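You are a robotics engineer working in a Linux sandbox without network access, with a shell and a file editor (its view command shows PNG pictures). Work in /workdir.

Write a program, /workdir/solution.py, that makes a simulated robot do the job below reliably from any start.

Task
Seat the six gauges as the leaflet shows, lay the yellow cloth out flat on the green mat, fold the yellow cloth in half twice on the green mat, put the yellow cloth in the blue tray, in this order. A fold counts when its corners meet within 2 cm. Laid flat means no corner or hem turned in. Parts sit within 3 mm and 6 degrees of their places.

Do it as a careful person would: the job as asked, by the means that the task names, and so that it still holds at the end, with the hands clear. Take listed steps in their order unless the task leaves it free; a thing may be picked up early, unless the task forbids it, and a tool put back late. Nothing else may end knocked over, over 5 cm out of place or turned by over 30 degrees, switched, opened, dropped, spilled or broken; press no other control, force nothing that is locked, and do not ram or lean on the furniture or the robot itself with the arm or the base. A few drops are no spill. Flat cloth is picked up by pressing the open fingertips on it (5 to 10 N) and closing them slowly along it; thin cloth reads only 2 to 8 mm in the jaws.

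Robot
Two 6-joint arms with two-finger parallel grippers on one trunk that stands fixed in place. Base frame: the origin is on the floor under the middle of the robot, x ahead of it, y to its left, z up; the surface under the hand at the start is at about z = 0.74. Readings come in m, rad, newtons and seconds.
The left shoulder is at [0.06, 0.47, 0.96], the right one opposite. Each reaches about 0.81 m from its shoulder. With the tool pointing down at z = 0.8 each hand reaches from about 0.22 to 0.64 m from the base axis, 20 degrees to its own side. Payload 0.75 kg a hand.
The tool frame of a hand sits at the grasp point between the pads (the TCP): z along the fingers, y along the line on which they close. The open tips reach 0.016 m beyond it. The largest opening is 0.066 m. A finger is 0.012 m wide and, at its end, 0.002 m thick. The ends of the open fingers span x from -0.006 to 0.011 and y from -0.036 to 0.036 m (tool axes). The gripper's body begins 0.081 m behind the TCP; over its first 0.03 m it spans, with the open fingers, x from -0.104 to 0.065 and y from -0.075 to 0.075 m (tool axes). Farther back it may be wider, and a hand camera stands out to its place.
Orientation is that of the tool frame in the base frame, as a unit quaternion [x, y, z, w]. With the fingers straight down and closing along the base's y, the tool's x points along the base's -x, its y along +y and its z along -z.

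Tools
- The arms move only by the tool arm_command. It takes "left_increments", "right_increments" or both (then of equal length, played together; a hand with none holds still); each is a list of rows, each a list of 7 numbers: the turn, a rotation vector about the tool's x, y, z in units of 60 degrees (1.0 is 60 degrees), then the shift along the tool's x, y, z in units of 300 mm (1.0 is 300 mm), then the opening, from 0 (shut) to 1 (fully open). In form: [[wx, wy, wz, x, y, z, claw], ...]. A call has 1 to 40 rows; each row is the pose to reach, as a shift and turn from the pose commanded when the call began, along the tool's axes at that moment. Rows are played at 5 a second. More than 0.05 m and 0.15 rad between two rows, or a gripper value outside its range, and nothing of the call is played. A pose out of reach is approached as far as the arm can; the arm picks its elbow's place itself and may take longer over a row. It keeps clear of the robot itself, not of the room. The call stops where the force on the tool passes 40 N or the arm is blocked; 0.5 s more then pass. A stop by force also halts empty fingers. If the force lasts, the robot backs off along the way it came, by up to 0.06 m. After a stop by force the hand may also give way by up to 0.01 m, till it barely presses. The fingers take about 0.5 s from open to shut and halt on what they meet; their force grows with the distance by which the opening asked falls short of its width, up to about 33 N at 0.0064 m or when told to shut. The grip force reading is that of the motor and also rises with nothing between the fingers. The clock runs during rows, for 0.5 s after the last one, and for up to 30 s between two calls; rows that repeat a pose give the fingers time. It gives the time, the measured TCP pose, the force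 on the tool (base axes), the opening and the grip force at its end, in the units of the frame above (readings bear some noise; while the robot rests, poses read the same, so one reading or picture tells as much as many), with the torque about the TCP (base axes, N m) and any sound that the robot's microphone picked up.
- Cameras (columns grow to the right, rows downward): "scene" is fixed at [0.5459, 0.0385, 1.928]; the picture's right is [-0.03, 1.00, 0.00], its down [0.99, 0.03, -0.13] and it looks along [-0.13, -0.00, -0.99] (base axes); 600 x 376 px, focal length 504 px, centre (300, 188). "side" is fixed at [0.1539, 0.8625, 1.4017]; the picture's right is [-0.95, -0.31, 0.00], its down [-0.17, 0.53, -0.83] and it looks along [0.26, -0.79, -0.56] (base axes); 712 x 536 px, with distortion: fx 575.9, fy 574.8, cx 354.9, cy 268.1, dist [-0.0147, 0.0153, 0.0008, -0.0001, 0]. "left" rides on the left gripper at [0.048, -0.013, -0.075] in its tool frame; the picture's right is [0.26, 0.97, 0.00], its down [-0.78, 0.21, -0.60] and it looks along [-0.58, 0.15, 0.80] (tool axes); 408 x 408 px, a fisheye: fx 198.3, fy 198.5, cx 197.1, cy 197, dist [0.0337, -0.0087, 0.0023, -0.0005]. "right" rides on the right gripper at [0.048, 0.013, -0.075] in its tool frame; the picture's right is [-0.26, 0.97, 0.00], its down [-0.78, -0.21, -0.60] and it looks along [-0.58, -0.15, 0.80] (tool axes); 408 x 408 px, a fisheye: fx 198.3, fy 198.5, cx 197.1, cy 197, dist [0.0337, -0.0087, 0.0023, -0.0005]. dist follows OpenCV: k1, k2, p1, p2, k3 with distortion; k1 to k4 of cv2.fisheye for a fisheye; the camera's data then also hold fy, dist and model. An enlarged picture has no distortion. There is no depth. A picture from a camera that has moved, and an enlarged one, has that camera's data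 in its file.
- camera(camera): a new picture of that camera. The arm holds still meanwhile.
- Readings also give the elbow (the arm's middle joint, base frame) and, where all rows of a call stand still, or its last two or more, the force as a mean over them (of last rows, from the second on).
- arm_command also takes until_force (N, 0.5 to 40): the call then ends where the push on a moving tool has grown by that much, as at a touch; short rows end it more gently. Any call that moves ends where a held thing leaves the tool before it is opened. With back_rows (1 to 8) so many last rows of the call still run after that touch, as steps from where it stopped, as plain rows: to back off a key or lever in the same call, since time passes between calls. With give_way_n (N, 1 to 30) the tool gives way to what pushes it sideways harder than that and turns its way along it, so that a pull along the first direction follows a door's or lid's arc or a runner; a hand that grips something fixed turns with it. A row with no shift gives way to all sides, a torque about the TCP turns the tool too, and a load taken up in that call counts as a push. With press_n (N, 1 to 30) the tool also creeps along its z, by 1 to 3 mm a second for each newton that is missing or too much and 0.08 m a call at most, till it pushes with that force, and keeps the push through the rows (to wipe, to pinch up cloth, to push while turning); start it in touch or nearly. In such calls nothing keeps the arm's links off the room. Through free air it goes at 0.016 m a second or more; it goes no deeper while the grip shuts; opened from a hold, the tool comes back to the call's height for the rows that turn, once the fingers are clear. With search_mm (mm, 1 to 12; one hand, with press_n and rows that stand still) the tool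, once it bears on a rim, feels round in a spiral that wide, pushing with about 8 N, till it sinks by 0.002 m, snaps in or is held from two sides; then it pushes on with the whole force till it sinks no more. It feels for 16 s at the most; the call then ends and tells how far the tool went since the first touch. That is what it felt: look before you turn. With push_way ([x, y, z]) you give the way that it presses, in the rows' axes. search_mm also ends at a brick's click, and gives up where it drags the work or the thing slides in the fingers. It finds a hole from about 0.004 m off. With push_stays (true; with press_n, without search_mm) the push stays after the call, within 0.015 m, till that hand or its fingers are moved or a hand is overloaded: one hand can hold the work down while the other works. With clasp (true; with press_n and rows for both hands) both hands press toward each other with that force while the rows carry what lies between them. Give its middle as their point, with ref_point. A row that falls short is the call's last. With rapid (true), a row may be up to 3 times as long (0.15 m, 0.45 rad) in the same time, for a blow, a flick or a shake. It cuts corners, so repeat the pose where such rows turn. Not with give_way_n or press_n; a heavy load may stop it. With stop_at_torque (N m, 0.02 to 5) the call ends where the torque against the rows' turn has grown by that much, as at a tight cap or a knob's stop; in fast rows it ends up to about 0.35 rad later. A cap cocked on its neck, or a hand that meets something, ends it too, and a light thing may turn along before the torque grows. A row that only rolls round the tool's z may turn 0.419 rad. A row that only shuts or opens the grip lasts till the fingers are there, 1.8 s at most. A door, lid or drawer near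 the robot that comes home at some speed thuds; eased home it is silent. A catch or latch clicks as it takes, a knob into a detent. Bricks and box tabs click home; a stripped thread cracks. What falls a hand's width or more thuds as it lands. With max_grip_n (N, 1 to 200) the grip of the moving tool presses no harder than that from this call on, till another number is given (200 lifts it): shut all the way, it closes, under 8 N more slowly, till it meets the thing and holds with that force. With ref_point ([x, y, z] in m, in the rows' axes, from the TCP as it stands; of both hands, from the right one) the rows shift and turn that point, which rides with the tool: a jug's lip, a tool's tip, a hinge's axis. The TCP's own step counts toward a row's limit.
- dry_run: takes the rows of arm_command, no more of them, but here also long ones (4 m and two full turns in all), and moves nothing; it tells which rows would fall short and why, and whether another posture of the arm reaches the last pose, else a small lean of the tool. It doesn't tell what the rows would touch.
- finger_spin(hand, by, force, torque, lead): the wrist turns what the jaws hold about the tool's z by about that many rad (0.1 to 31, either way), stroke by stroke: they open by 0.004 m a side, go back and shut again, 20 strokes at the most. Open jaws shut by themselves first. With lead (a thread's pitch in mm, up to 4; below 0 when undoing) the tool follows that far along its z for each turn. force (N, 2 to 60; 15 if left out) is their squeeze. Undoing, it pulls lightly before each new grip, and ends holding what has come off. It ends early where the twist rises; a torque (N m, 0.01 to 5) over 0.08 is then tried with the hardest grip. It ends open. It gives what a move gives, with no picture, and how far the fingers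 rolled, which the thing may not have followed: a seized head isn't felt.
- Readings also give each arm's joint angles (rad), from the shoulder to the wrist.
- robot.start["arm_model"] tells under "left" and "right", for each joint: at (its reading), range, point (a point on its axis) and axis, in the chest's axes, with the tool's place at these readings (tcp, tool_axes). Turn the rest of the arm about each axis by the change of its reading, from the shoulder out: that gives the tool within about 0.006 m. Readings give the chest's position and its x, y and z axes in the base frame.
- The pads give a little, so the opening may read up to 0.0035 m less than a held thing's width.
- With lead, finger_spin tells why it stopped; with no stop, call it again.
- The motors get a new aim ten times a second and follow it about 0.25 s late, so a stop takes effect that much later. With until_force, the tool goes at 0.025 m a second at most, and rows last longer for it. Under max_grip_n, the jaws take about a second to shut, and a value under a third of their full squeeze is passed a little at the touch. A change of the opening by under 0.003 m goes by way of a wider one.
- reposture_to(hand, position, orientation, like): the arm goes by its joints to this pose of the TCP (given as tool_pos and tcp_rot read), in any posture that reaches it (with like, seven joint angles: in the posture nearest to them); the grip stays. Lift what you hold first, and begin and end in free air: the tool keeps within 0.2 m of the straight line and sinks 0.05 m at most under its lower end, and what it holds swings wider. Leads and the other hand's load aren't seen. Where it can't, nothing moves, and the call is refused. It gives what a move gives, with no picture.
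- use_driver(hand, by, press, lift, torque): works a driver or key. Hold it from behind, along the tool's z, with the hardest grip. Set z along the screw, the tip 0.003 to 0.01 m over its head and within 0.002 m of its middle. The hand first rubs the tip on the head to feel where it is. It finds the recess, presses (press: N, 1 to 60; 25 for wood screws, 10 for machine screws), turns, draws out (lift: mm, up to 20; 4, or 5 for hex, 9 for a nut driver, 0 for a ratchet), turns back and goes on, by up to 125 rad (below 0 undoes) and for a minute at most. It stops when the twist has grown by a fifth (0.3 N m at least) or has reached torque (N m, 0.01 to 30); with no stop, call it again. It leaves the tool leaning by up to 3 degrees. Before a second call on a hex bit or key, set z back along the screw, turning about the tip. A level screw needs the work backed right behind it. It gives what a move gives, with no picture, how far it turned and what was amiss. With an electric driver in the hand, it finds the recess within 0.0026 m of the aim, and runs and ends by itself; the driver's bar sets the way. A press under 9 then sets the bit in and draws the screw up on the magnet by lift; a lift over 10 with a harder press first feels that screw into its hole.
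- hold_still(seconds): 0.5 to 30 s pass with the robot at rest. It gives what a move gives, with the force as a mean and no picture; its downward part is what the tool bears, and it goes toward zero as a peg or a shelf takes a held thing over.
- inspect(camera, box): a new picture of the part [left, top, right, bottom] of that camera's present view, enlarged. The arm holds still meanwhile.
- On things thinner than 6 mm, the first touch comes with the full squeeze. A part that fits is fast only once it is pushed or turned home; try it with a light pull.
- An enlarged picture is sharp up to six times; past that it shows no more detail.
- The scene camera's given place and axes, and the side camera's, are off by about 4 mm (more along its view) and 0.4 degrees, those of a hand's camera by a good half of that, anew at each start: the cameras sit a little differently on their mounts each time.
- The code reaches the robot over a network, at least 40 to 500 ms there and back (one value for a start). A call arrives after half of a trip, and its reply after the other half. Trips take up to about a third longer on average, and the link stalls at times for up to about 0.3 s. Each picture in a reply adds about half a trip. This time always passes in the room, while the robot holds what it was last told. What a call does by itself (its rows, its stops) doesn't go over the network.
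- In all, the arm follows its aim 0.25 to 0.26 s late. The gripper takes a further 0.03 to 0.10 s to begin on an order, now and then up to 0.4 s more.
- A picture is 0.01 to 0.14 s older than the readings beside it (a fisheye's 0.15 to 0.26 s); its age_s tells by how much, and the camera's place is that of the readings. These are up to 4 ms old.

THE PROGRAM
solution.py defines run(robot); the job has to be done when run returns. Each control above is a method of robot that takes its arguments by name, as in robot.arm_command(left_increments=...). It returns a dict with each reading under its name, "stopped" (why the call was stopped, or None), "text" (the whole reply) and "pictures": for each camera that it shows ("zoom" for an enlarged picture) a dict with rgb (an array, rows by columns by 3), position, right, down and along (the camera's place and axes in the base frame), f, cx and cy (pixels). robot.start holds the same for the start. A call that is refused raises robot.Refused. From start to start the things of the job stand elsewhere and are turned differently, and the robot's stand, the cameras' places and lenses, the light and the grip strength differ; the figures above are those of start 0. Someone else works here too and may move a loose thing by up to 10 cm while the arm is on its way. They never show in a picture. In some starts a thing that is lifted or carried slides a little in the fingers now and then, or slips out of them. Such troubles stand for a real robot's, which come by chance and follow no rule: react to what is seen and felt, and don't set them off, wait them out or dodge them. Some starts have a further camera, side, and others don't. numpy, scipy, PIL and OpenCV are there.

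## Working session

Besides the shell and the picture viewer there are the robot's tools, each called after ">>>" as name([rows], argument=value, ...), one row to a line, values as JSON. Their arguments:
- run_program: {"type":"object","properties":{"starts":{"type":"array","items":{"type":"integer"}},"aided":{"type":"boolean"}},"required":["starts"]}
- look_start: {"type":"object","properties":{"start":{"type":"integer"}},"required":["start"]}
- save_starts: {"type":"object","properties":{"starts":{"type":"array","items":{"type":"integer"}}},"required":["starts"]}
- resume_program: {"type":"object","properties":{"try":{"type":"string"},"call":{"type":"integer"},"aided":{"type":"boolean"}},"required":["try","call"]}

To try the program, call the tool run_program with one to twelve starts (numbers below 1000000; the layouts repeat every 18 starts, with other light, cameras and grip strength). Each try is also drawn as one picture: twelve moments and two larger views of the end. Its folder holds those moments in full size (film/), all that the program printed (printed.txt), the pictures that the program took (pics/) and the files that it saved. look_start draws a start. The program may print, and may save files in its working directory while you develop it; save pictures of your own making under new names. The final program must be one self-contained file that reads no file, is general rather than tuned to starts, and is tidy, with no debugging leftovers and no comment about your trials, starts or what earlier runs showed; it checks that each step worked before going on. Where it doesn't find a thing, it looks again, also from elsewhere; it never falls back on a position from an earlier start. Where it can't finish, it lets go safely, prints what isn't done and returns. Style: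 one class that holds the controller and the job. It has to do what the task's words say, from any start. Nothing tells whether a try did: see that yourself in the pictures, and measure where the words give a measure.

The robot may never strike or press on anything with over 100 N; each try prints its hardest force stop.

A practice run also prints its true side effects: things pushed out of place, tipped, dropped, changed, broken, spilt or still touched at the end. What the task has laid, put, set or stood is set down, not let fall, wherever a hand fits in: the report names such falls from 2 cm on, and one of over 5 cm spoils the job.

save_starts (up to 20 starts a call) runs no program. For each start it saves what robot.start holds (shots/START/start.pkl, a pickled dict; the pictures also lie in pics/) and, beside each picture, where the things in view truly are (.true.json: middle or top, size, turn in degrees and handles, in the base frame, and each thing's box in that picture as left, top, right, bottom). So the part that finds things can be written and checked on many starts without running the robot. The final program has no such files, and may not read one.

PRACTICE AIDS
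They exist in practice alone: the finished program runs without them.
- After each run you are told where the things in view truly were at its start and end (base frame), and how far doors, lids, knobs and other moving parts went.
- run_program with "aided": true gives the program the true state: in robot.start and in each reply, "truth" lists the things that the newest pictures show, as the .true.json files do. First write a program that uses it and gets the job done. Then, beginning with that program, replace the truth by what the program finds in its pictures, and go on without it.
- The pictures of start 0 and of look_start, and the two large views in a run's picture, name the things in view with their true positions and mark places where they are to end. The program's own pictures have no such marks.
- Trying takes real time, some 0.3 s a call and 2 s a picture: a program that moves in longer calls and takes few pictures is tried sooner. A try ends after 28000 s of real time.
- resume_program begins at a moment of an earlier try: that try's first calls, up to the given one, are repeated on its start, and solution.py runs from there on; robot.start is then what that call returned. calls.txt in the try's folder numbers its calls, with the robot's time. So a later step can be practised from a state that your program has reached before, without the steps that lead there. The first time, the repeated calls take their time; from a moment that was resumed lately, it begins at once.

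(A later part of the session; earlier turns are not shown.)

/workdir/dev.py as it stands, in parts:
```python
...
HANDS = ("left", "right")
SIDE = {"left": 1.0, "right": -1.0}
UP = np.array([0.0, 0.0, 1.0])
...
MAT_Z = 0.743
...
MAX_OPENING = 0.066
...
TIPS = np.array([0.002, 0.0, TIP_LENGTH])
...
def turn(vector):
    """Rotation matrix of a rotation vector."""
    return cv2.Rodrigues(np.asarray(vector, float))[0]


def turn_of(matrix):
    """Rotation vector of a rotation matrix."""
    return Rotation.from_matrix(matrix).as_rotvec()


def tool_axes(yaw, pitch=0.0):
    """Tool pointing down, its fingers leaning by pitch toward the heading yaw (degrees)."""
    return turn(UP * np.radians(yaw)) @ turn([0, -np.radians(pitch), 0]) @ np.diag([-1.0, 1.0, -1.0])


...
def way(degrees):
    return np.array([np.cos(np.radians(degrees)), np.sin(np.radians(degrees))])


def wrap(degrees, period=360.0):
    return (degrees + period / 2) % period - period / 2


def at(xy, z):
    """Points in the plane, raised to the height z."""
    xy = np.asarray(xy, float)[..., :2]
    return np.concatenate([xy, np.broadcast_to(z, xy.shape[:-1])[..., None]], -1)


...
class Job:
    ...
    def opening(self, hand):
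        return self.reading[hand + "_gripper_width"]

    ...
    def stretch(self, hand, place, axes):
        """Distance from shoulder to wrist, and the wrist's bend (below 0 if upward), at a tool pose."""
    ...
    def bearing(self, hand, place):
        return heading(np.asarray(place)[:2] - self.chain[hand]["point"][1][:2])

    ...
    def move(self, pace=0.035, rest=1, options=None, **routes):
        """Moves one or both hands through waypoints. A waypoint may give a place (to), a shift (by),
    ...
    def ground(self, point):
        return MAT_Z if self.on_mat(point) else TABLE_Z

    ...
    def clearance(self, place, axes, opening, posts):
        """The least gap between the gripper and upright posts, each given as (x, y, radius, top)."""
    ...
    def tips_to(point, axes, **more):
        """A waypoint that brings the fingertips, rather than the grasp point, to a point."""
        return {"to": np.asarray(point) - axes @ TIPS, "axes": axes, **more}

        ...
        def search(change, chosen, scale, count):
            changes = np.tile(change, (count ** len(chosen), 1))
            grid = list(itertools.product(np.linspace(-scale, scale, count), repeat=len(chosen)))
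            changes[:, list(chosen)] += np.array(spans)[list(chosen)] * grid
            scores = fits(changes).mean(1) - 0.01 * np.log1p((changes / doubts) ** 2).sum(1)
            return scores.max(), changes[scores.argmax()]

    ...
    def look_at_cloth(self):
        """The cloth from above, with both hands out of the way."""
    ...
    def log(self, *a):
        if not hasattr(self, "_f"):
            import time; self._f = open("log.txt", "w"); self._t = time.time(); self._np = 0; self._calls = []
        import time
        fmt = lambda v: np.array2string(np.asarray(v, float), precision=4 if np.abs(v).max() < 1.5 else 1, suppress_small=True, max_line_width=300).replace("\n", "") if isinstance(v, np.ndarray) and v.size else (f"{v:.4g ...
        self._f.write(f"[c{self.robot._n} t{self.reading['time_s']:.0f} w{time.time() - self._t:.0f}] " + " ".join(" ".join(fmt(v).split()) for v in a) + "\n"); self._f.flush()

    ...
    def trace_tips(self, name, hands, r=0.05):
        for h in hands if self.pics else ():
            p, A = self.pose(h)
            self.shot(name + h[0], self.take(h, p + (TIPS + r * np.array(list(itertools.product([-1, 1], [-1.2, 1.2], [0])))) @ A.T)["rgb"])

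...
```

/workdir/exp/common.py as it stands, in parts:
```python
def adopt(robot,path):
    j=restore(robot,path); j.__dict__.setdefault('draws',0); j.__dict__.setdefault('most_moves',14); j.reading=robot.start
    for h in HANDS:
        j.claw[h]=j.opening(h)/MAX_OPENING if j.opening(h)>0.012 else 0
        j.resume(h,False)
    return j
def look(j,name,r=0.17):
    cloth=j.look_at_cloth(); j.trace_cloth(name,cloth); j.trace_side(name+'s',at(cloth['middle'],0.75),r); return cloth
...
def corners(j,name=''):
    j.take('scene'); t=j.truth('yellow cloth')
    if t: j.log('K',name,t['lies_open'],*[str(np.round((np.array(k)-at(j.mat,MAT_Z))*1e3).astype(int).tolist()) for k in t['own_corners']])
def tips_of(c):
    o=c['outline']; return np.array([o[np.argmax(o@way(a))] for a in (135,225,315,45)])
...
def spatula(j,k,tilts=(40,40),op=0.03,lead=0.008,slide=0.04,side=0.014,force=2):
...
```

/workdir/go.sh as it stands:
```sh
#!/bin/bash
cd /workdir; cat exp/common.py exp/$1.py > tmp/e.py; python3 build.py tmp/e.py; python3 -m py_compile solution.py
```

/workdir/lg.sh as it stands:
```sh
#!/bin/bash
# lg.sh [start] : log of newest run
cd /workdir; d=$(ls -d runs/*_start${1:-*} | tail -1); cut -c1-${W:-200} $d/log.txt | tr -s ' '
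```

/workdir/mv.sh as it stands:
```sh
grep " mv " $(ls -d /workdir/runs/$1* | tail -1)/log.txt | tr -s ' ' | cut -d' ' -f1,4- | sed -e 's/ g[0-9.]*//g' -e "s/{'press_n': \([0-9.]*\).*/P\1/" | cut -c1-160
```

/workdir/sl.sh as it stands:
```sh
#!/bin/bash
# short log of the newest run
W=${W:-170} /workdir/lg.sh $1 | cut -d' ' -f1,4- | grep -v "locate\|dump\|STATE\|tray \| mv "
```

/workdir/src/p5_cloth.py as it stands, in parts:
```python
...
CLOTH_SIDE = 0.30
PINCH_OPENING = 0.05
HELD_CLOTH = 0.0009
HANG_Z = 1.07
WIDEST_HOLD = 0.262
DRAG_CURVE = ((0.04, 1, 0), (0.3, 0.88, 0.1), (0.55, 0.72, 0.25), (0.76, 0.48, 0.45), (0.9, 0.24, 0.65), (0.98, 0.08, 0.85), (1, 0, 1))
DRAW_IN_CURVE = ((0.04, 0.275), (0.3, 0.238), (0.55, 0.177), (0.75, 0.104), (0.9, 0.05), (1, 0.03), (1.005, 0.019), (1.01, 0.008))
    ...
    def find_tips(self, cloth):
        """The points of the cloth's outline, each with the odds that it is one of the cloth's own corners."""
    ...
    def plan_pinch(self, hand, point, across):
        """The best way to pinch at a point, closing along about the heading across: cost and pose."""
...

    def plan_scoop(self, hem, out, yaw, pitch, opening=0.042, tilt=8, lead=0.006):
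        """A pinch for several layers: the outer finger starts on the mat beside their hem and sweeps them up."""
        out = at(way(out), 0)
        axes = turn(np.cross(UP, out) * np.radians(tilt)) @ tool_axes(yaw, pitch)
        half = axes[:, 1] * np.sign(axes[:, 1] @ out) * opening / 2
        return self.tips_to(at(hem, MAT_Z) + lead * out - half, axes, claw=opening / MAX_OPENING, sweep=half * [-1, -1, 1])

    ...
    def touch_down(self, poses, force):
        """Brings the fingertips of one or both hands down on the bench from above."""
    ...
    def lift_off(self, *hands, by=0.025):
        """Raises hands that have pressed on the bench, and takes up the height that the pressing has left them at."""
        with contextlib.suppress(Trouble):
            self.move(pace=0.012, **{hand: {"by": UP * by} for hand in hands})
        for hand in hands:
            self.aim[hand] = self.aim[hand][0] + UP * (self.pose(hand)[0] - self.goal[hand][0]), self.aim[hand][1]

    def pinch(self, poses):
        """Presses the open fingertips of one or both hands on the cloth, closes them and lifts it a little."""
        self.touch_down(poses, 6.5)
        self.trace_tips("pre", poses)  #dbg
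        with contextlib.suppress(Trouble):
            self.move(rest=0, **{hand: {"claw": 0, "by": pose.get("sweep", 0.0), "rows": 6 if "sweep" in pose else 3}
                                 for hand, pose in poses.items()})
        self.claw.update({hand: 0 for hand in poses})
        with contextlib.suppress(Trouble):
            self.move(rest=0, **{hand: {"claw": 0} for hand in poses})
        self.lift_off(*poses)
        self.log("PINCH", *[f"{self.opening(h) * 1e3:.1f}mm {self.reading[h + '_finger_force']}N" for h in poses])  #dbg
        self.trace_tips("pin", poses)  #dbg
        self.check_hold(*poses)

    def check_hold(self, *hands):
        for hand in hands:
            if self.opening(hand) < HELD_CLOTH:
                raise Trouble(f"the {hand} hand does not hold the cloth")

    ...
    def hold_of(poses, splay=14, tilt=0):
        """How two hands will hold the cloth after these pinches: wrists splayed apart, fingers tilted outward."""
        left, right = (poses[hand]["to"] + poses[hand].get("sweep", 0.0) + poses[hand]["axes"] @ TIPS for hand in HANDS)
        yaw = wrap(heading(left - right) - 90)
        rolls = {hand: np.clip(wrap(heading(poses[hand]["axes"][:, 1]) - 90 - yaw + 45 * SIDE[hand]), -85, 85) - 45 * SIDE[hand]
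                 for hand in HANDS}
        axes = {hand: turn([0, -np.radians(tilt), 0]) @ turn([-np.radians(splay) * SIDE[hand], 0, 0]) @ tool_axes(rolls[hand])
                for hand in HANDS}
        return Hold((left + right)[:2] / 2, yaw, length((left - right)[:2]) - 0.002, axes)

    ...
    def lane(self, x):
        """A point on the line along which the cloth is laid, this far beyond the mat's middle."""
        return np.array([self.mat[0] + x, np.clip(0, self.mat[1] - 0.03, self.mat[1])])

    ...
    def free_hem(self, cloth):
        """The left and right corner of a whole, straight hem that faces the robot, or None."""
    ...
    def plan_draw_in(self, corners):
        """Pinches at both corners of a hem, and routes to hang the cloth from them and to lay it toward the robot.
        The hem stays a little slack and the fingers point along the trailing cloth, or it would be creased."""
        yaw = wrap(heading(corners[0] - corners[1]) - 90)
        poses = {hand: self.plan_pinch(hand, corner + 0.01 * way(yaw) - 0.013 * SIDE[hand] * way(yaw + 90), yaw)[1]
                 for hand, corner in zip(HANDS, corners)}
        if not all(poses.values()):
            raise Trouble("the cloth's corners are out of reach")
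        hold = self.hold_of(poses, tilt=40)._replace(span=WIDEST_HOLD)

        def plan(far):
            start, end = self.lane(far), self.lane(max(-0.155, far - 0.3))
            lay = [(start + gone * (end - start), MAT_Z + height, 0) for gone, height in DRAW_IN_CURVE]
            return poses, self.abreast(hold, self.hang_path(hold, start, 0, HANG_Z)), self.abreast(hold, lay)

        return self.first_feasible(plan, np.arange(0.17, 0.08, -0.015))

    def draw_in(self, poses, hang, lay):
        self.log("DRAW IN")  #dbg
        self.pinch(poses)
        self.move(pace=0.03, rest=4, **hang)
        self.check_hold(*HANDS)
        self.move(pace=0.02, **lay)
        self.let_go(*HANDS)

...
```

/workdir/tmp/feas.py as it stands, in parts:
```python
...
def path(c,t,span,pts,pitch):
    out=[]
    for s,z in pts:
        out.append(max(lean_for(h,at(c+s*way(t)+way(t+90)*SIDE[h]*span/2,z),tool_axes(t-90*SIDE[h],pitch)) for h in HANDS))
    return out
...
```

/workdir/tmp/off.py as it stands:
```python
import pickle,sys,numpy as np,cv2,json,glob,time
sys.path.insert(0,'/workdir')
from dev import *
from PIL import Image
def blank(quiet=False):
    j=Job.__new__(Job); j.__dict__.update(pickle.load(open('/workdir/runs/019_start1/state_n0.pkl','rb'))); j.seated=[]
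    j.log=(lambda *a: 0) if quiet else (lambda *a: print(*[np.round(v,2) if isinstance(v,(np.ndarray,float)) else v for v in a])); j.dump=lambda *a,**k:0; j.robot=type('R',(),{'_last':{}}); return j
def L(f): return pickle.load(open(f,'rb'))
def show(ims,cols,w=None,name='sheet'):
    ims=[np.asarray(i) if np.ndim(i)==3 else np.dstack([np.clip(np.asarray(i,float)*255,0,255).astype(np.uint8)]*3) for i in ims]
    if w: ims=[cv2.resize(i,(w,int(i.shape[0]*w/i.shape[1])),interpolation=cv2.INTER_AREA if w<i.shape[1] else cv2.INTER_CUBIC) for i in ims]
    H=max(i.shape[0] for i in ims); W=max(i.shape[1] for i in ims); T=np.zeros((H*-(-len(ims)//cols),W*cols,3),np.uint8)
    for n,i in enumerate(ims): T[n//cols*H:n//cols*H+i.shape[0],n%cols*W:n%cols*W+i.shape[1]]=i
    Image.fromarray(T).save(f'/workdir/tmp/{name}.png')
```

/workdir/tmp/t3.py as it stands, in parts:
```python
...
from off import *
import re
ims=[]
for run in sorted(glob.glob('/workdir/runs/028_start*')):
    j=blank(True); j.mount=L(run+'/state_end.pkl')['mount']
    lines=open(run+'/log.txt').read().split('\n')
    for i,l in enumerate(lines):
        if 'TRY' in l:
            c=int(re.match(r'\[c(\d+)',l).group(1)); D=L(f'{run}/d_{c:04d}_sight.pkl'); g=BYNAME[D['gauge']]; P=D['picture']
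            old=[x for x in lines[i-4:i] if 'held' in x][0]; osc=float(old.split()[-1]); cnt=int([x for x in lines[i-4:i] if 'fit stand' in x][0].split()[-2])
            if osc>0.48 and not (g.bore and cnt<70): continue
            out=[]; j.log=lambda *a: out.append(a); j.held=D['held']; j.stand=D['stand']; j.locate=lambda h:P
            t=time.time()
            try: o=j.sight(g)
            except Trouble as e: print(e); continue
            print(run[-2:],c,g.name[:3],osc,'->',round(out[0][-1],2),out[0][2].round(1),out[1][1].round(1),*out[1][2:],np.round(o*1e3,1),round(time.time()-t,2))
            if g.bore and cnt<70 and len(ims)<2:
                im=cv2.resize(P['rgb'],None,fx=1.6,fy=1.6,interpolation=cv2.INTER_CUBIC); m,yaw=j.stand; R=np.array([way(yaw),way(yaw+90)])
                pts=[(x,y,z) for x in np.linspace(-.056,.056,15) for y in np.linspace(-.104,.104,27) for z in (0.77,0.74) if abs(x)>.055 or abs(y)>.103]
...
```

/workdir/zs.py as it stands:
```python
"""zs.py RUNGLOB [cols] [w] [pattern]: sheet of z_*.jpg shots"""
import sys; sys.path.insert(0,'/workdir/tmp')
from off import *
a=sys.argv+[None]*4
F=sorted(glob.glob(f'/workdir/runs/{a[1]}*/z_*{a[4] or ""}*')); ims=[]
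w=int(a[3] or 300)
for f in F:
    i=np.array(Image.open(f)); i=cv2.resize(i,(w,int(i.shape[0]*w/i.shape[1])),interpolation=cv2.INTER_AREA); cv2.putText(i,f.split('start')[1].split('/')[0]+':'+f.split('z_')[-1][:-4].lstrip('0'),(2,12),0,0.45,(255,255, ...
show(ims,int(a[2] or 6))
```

```bash
cd /workdir && ./sl.sh; ./mv.sh 069 | tail -5; python3 zs.py 069 5 280
```

```text
[c4 mv 12 l:[0.304,0.106,0.809] e[-4.2,-0.4,7.4] F[2,-2,5] w30.0 r:[0.299,-0.156,0.805] e[-6.0,-1.6,5.0] F[2,4,6] w30.4 left hand out of reach, approached as fa
[c7 mv 5 l:[0.304,0.105,0.809] e[-3.7,-0.8,37.4] F[1,-2,5] w30.0 r:[0.298,-0.158,0.789] e[-7.6,-3.8,19.4] F[-3,-2,6] w30.4 left hand out of reach, approached asTraceback (most recent call last):
  File "/workdir/zs.py", line 9, in <module>
    show(ims,int(a[2] or 6))
    ~~~~^^^^^^^^^^^^^^^^^^^^
  File "/workdir/tmp/off.py", line 12, in show
    H=max(i.shape[0] for i in ims); W=max(i.shape[1] for i in ims); T=np.zeros((H*-(-len(ims)//cols),W*cols,3),np.uint8)
ValueError: max() iterable argument is empty
```

View /workdir/tmp/sheet.png

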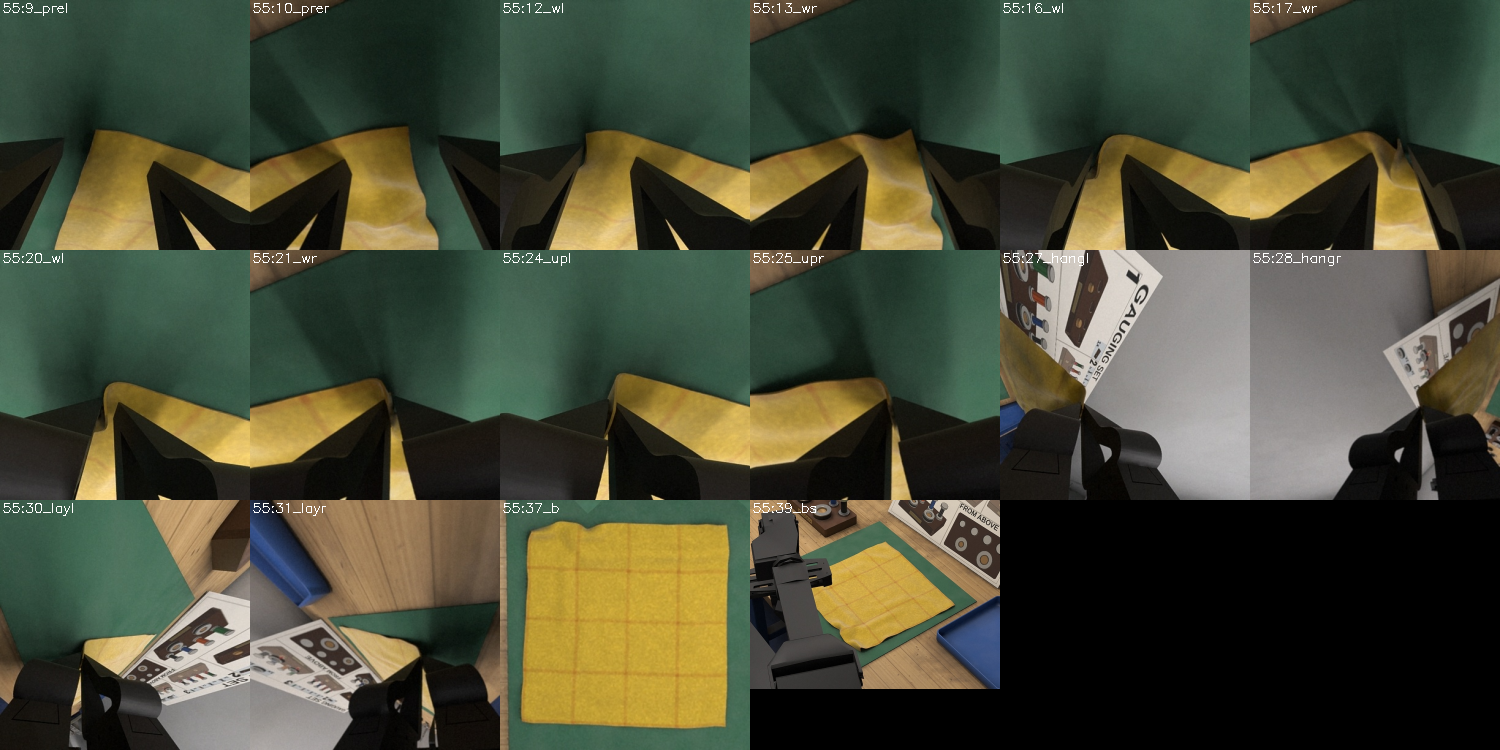

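```bash
cd /workdir && grep -h "out of reach" runs/069_start54/log.txt | head -1 | sed 's/.*left hand out/left hand out/' | cut -c1-400; cat > exp/e31.py <<'EOF'
def run(robot):
    j=adopt(robot,'/workdir/runs/065_start55/state_n251.pkl')
    c=j.look_at_cloth(); k=tips_of(c); j.pics=True
    spatula(j,k,(42,28))
EOF
./go.sh e31
```

```text
left hand out of reach, approached as far as the arm can: row 11 (row 11: the arm would meet the robot's body; short by 0.007 m and 0.0 rad)
```

>>> resume_program(try="065_start55", call=251, aided=true)

```text
start 55: the program ran to its end; ended at 479 s after 25 calls; force stops 0; side effects: gauge cloth is still touched; picture: runs/070_start55/film.png
truly, at the start (base frame, m): green plug gauge middle [0.341, 0.231, 0.778], turned -74.0 degrees; orange plug gauge middle [0.33, 0.326, 0.778], turned -102.0 degrees; blue plug gauge middle [0.43, 0.564, 0.778], turned 67.0 degrees; black plug gauge middle [0.47, 0.445, 0.778], turned -1.0 degrees; small ring gauge middle [0.372, 0.417, 0.748], turned -155.0 degrees; large ring gauge middle [0.526, 0.507, 0.75], turned 5.0 degrees; yellow cloth middle [0.414, -0.378, 0.759], its own corners [[0.354, -0.329, 0.765], [0.393, -0.428, 0.742], [0.354, -0.422, 0.741], [0.449, -0.274, 0.741]], 19% lying open; green mat top [0.511, 0.02, 0.743], turned 90.0 degrees; cloth tray top [0.636, -0.315, 0.744], turned -90.0 degrees; gauge stand middle [0.586, 0.355, 0.762], turned -90.0 degrees; blue tray middle [0.636, -0.315, 0.755], turned -90.0 degrees
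truly, at the end (base frame, m): green plug gauge middle [0.614, 0.43, 0.792], turned 6.0 degrees; orange plug gauge middle [0.615, 0.382, 0.792], turned -141.0 degrees; blue plug gauge middle [0.616, 0.331, 0.792], turned 80.0 degrees; black plug gauge middle [0.617, 0.279, 0.792], turned -47.0 degrees; small ring gauge middle [0.56, 0.4, 0.778], turned -152.0 degrees; large ring gauge middle [0.561, 0.308, 0.78], turned -27.0 degrees; yellow cloth middle [0.555, -0.001, 0.751], its own corners [[0.623, -0.139, 0.746], [0.435, -0.115, 0.801], [0.465, 0.152, 0.776], [0.617, 0.128, 0.746]], 71% lying open; green mat top [0.511, 0.02, 0.743], turned 90.0 degrees; cloth tray top [0.636, -0.315, 0.744], turned -90.0 degrees; gauge stand middle [0.585, 0.353, 0.762], turned -89.0 degrees; blue tray middle [0.636, -0.315, 0.755], turned -90.0 degrees; leaflet middle [0.856, 0.038, 0.873], turned -86.0 degrees
```

```bash
cd /workdir && ./sl.sh; ./mv.sh 070 | tail -5; python3 zs.py 070 5 280
```

```text
[c10 K 0.76 [119, -160, 3] [-93, -158, 1] [-76, 125, 2] [109, 103, 3]
[c14 K 0.74 [119, -160, 3] [-82, -150, 23] [-65, 124, 13] [109, 103, 3]
[c18 K 0.71 [119, -160, 3] [-74, -141, 33] [-44, 125, 11] [109, 103, 3]
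[c22 P 0.0017 0.0017
[c25 K 0.71 [115, -164, 3] [-73, -140, 58] [-43, 127, 33] [109, 103, 3]
[c7 mv 5 l:[0.426,0.135,0.769] e[3.9,-3.5,-2.5] F[-7,8,7] w30.0 r:[0.417,-0.113,0.766] e[1.9,0.4,-4.6] F[-10,-10,6] w30.0 P2
[c11 mv 2 l:[0.445,0.133,0.769] e[3.0,-4.8,-2.5] F[-9,8,6] w30.0 r:[0.437,-0.112,0.765] e[1.9,2.3,-4.7] F[-12,-13,6] w30.0 P2
[c15 mv 2 l:[0.466,0.133,0.769] e[3.3,-3.4,-2.5] F[-9,9,6] w30.0 r:[0.456,-0.112,0.765] e[1.1,3.6,-4.7] F[-15,-13,9] w30.0 P2
[c21 mv 8 l:[0.457,0.134,0.759] e[3.2,-3.2,-3.9] F[2,-3,5] w1.7 r:[0.451,-0.115,0.761] e[7.1,-0.2,-3.6] F[13,12,-4] w1.7
[c22 mv 4 l:[0.456,0.135,0.783] e[2.2,-1.5,-5.5] F[10,-10,-10] w1.7 r:[0.448,-0.116,0.781] e[3.2,-1.1,-9.0] F[11,10,-8] w1.7
```

View /workdir/tmp/sheet.png

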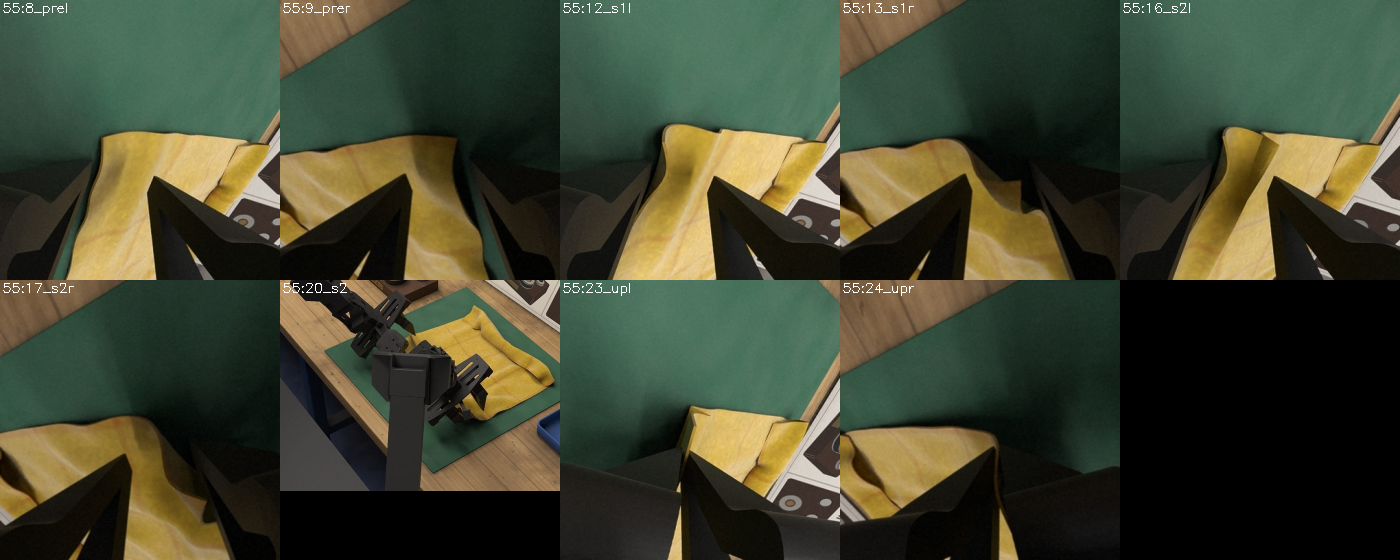

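```bash
cd /workdir && python3 - <<'EOF'
import re
open('tmp/ed.py','w').write('''import re
class Ed:
    def __init__(s,p): s.p='/workdir/src/'+p; s.s=open(s.p).read()
    def rep(s,name,new):
        m=re.search(r'(    @staticmethod\\n)?    def '+name+r'\\(.*?(?=\\n    def |\\n    @staticmethod|\\n    # -----|\\Z)',s.s,re.S)
        s.s=s.s[:m.start()]+new.strip('\\n')+'\\n'+s.s[m.end():] if new else s.s[:m.start()]+s.s[m.end()+1:]
    def sub(s,a,b):
        assert a in s.s,a
        s.s=s.s.replace(a,b)
    def save(s): open(s.p,'w').write(s.s)
''')
import sys; sys.path.insert(0,'tmp')
from ed import Ed
e=Ed('p5_cloth.py')
e.rep('plan_scoop','''
    def plan_scoop(self, hand, edge, inward):
        """The best way to slide one finger under the cloth's edge along a heading, which leaves no crease: cost and pose."""
        ahead, best = at(way(inward), 0), (np.inf, None)
        for tilt, yaw in itertools.product((30, 24, 36, 42), (inward - 90, inward + 90)):
            axes = turn(np.cross(ahead, UP) * np.radians(tilt)) @ tool_axes(yaw)
            half = axes[:, 1] * np.sign(axes[2, 1]) * SCOOP_OPENING / 2
            pose = self.tips_to(at(edge, self.ground(edge) + 0.001) - 0.008 * ahead + half, axes,
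                                claw=SCOOP_OPENING / MAX_OPENING, slide=SCOOP_SLIDE * ahead, sweep=-0.8 * half)
            roll = abs(wrap(yaw - self.bearing(hand, edge)))
            distance, bend = self.stretch(hand, pose["to"] + pose["slide"], axes)
            cost = abs(tilt - 30) / 2 + 0.03 * roll
            if (cost < best[0] and roll < 115 and 0.26 < distance < 0.565 and 0.4 < bend < 2
                    and self.clearance(pose["to"], axes, SCOOP_OPENING, self.around) > 0.006):
                best = cost, pose
        return best
''')
e.rep('pinch','''
    def pinch(self, poses):
        """Takes the cloth with one or both hands, each by a pinch or a scoop, and lifts it a little."""
        scoops = sum("slide" in pose for pose in poses.values())
        self.touch_down(poses, 3 if scoops == len(poses) else 6.5)
        self.trace_tips("pre", poses)  #dbg
        with contextlib.suppress(Trouble):
            if scoops:
                self.move(rest=2, **{hand: {"by": pose.get("slide", 0.0), "rows": 5} for hand, pose in poses.items()})
                self.trace_tips("slid", poses)  #dbg
            self.move(rest=0, **{hand: {"claw": 0, "by": pose.get("sweep", 0.0), "rows": 6} for hand, pose in poses.items()})
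        self.claw.update({hand: 0 for hand in poses})
        with contextlib.suppress(Trouble):
            self.move(rest=0, **{hand: {"claw": 0} for hand in poses})
        self.lift_off(*poses)
        self.log("PINCH", *[f"{self.opening(h) * 1e3:.1f}mm{'s' * ('slide' in poses[h])}" for h in poses])  #dbg
        self.trace_tips("pin", poses)  #dbg
        self.check_hold(*poses)
''')
e.sub('''poses[hand]["to"] + poses[hand].get("sweep", 0.0) + poses[hand]["axes"] @ TIPS for hand in HANDS)''','''pose["to"] + pose.get("slide", 0.0) + pose.get("sweep", 0.0) + pose["axes"] @ TIPS for pose in map(poses.get, HANDS))''')
e.sub('''self.plan_pinch(hand, corner + 0.01 * way(yaw) - 0.013 * SIDE[hand] * way(yaw + 90), yaw)[1]
                 for hand''','''self.plan_scoop(hand, corner - 0.014 * SIDE[hand] * way(yaw + 90), yaw)[1]
                 for hand''')
e.sub('''self.hold_of(poses, tilt=40)._replace(span=WIDEST_HOLD)''','''self.hold_of(poses, 0, 40)._replace(span=HEM_HOLD)''')
e.sub('''self.lane(max(-0.155, far - 0.3))''','''self.lane(max(-0.155, far - 0.305, 0.336 - self.mat[0]))''')
e.sub('PINCH_OPENING = 0.05\n','PINCH_OPENING = 0.05\nSCOOP_OPENING = 0.03\nSCOOP_SLIDE = 0.028\nHEM_HOLD = 0.268\n')
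e.save()
EOF
cat > exp/e31.py <<'EOF'
def run(robot):
    j=adopt(robot,'/workdir/runs/065_start55/state_n251.pkl')
    c=j.look_at_cloth()
    for y in 0.0,0.1,0.2:
      for t in 24,30,40:
        A=turn([0,-np.radians(t),0])@tool_axes(-90); P,B=j.aim['left']; up=A[:,1]*np.sign(A[2,1])
        xs=[0.4]+list(np.arange(0.36,0.25,-0.005))
        rows=[np.r_[turn_of(B.T@A)/(np.pi/3),(np.array([x,y,MAT_Z if x<0.39 else 0.9])+up*0.015-A@TIPS-P)@B/0.3,0.45].tolist() for x in xs]
        tx=robot.dry_run(left_increments=rows)['text']; j.log(y,t,tx[:150].replace('\n',' '))
    for i in range(3):
        c['tips']=j.find_tips(c); k=j.free_hem(c) or tips_of(c)[:2]; j.pics=i==0
        j.draw_in(*j.plan_draw_in(k)); j.pics=False
        c=look(j,'b%d'%i); corners(j)
EOF
./go.sh e31
```

```text
(no output)
```

>>> resume_program(try="065_start55", call=251, aided=true)

```text
start 55: the program ran to its end; ended at 569 s after 71 calls; force stops 0; side effects: none; picture: runs/071_start55/film.png
truly, at the start (base frame, m): green plug gauge middle [0.341, 0.231, 0.778], turned -74.0 degrees; orange plug gauge middle [0.33, 0.326, 0.778], turned -102.0 degrees; blue plug gauge middle [0.43, 0.564, 0.778], turned 67.0 degrees; black plug gauge middle [0.47, 0.445, 0.778], turned -1.0 degrees; small ring gauge middle [0.372, 0.417, 0.748], turned -155.0 degrees; large ring gauge middle [0.526, 0.507, 0.75], turned 5.0 degrees; yellow cloth middle [0.414, -0.378, 0.759], its own corners [[0.354, -0.329, 0.765], [0.393, -0.428, 0.742], [0.354, -0.422, 0.741], [0.449, -0.274, 0.741]], 19% lying open; green mat top [0.511, 0.02, 0.743], turned 90.0 degrees; cloth tray top [0.636, -0.315, 0.744], turned -90.0 degrees; gauge stand middle [0.586, 0.355, 0.762],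 turned -90.0 degrees; blue tray middle [0.636, -0.315, 0.755], turned -90.0 degrees
truly, at the end (base frame, m): green plug gauge middle [0.614, 0.43, 0.792], turned 6.0 degrees; orange plug gauge middle [0.615, 0.382, 0.792], turned -141.0 degrees; blue plug gauge middle [0.616, 0.331, 0.792], turned 80.0 degrees; black plug gauge middle [0.617, 0.279, 0.792], turned -47.0 degrees; small ring gauge middle [0.56, 0.4, 0.778], turned -152.0 degrees; large ring gauge middle [0.561, 0.308, 0.78], turned -27.0 degrees; yellow cloth middle [0.48, 0.002, 0.747], its own corners [[0.634, -0.13, 0.746], [0.358, -0.142, 0.744], [0.351, 0.131, 0.77], [0.594, 0.157, 0.744]], 87% lying open; green mat top [0.511, 0.02, 0.743], turned 90.0 degrees; cloth tray top [0.636, -0.315, 0.744], turned -90.0 degrees
```

```bash
cd /workdir && W=130 ./sl.sh; python3 zs.py 071 5 280
```

```text
[c2 0 24 left hand would fall short: row 18, 19, 20, 21, 22, 23 (row 18: the arm would meet the robot's body; short by 0.
[c2 0 30 left hand would fall short: row 17, 18, 19, 20, 21, 22, 23 (row 17: the arm would meet the robot's body; short b
[c2 0 40 left hand would fall short: row 14, 15, 16, 17, 18, 19, 20, 21, 22, 23 (row 14: the arm would meet the robot's b
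[c2 0.1 24 left hand would fall short: row 18, 19, 20, 21, 22, 23 (row 18: the arm would meet the robot's body; short by 
[c2 0.1 30 left hand would fall short: row 17, 18, 19, 20, 21, 22, 23 (row 17: the arm would meet the robot's body; short
[c2 0.1 40 left hand would fall short: row 15, 16, 17, 18, 19, 20, 21, 22, 23 (row 15: the arm would meet the robot's bod
[c2 0.2 24 left hand would fall short: row 18, 19, 20, 21, 22, 23 (row 18: the arm would meet the robot's body; short by 
[c2 0.2 30 left hand would fall short: row 17, 18, 19, 20, 21, 22, 23 (row 17: the arm would meet the robot's body; short
[c2 0.2 40 left hand would fall short: row 15, 16, 17, 18, 19, 20, 21, 22, 23 (row 15: the arm would meet the robot's bod
[c2 HEMS (np.float64(1.71), np.float64(0.283))
[c2 DRAW IN
[c15 PINCH 2.0mms 2.0mms
[c25 CLOTH b0 area 0.867 rect [295. 299.] 2 mid [-0.0209 -0.0346]
[c25 TRUE 0.88 0.77 gaps [294. 383. 293. 277. 389. 232.] z [ 6. 1. 26. 1.]
[c26 K 0.88 [129, -167, 6] [-165, -173, 1] [-143, 102, 26] [87, 123, 1]
[c26 HEMS
[c26 DRAW IN
[c35 PINCH 2.0mms 2.0mms
[c43 CLOTH b1 area 0.8642 rect [295.1 298.1] 2 mid [-0.0225 -0.0308]
[c43 TRUE 0.88 0.771 gaps [293. 391. 293. 280. 387. 237.] z [ 3. 1. 21. 1.]
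[c44 K 0.88 [126, -163, 3] [-167, -168, 1] [-152, 111, 21] [84, 127, 1]
[c44 HEMS (np.float64(1.14), np.float64(0.285))
[c44 DRAW IN
[c53 PINCH 2.6mms 2.3mms
[c61 CLOTH b2 area 0.8523 rect [292.1 292.3] 4 mid [-0.0222 -0.0259]
[c61 TRUE 0.87 0.77 gaps [276. 386. 290. 274. 381. 246.] z [ 3. 1. 27. 1.]
[c62 K 0.87 [126, -155, 3] [-150, -167, 1] [-157, 106, 27] [86, 132, 1]
```

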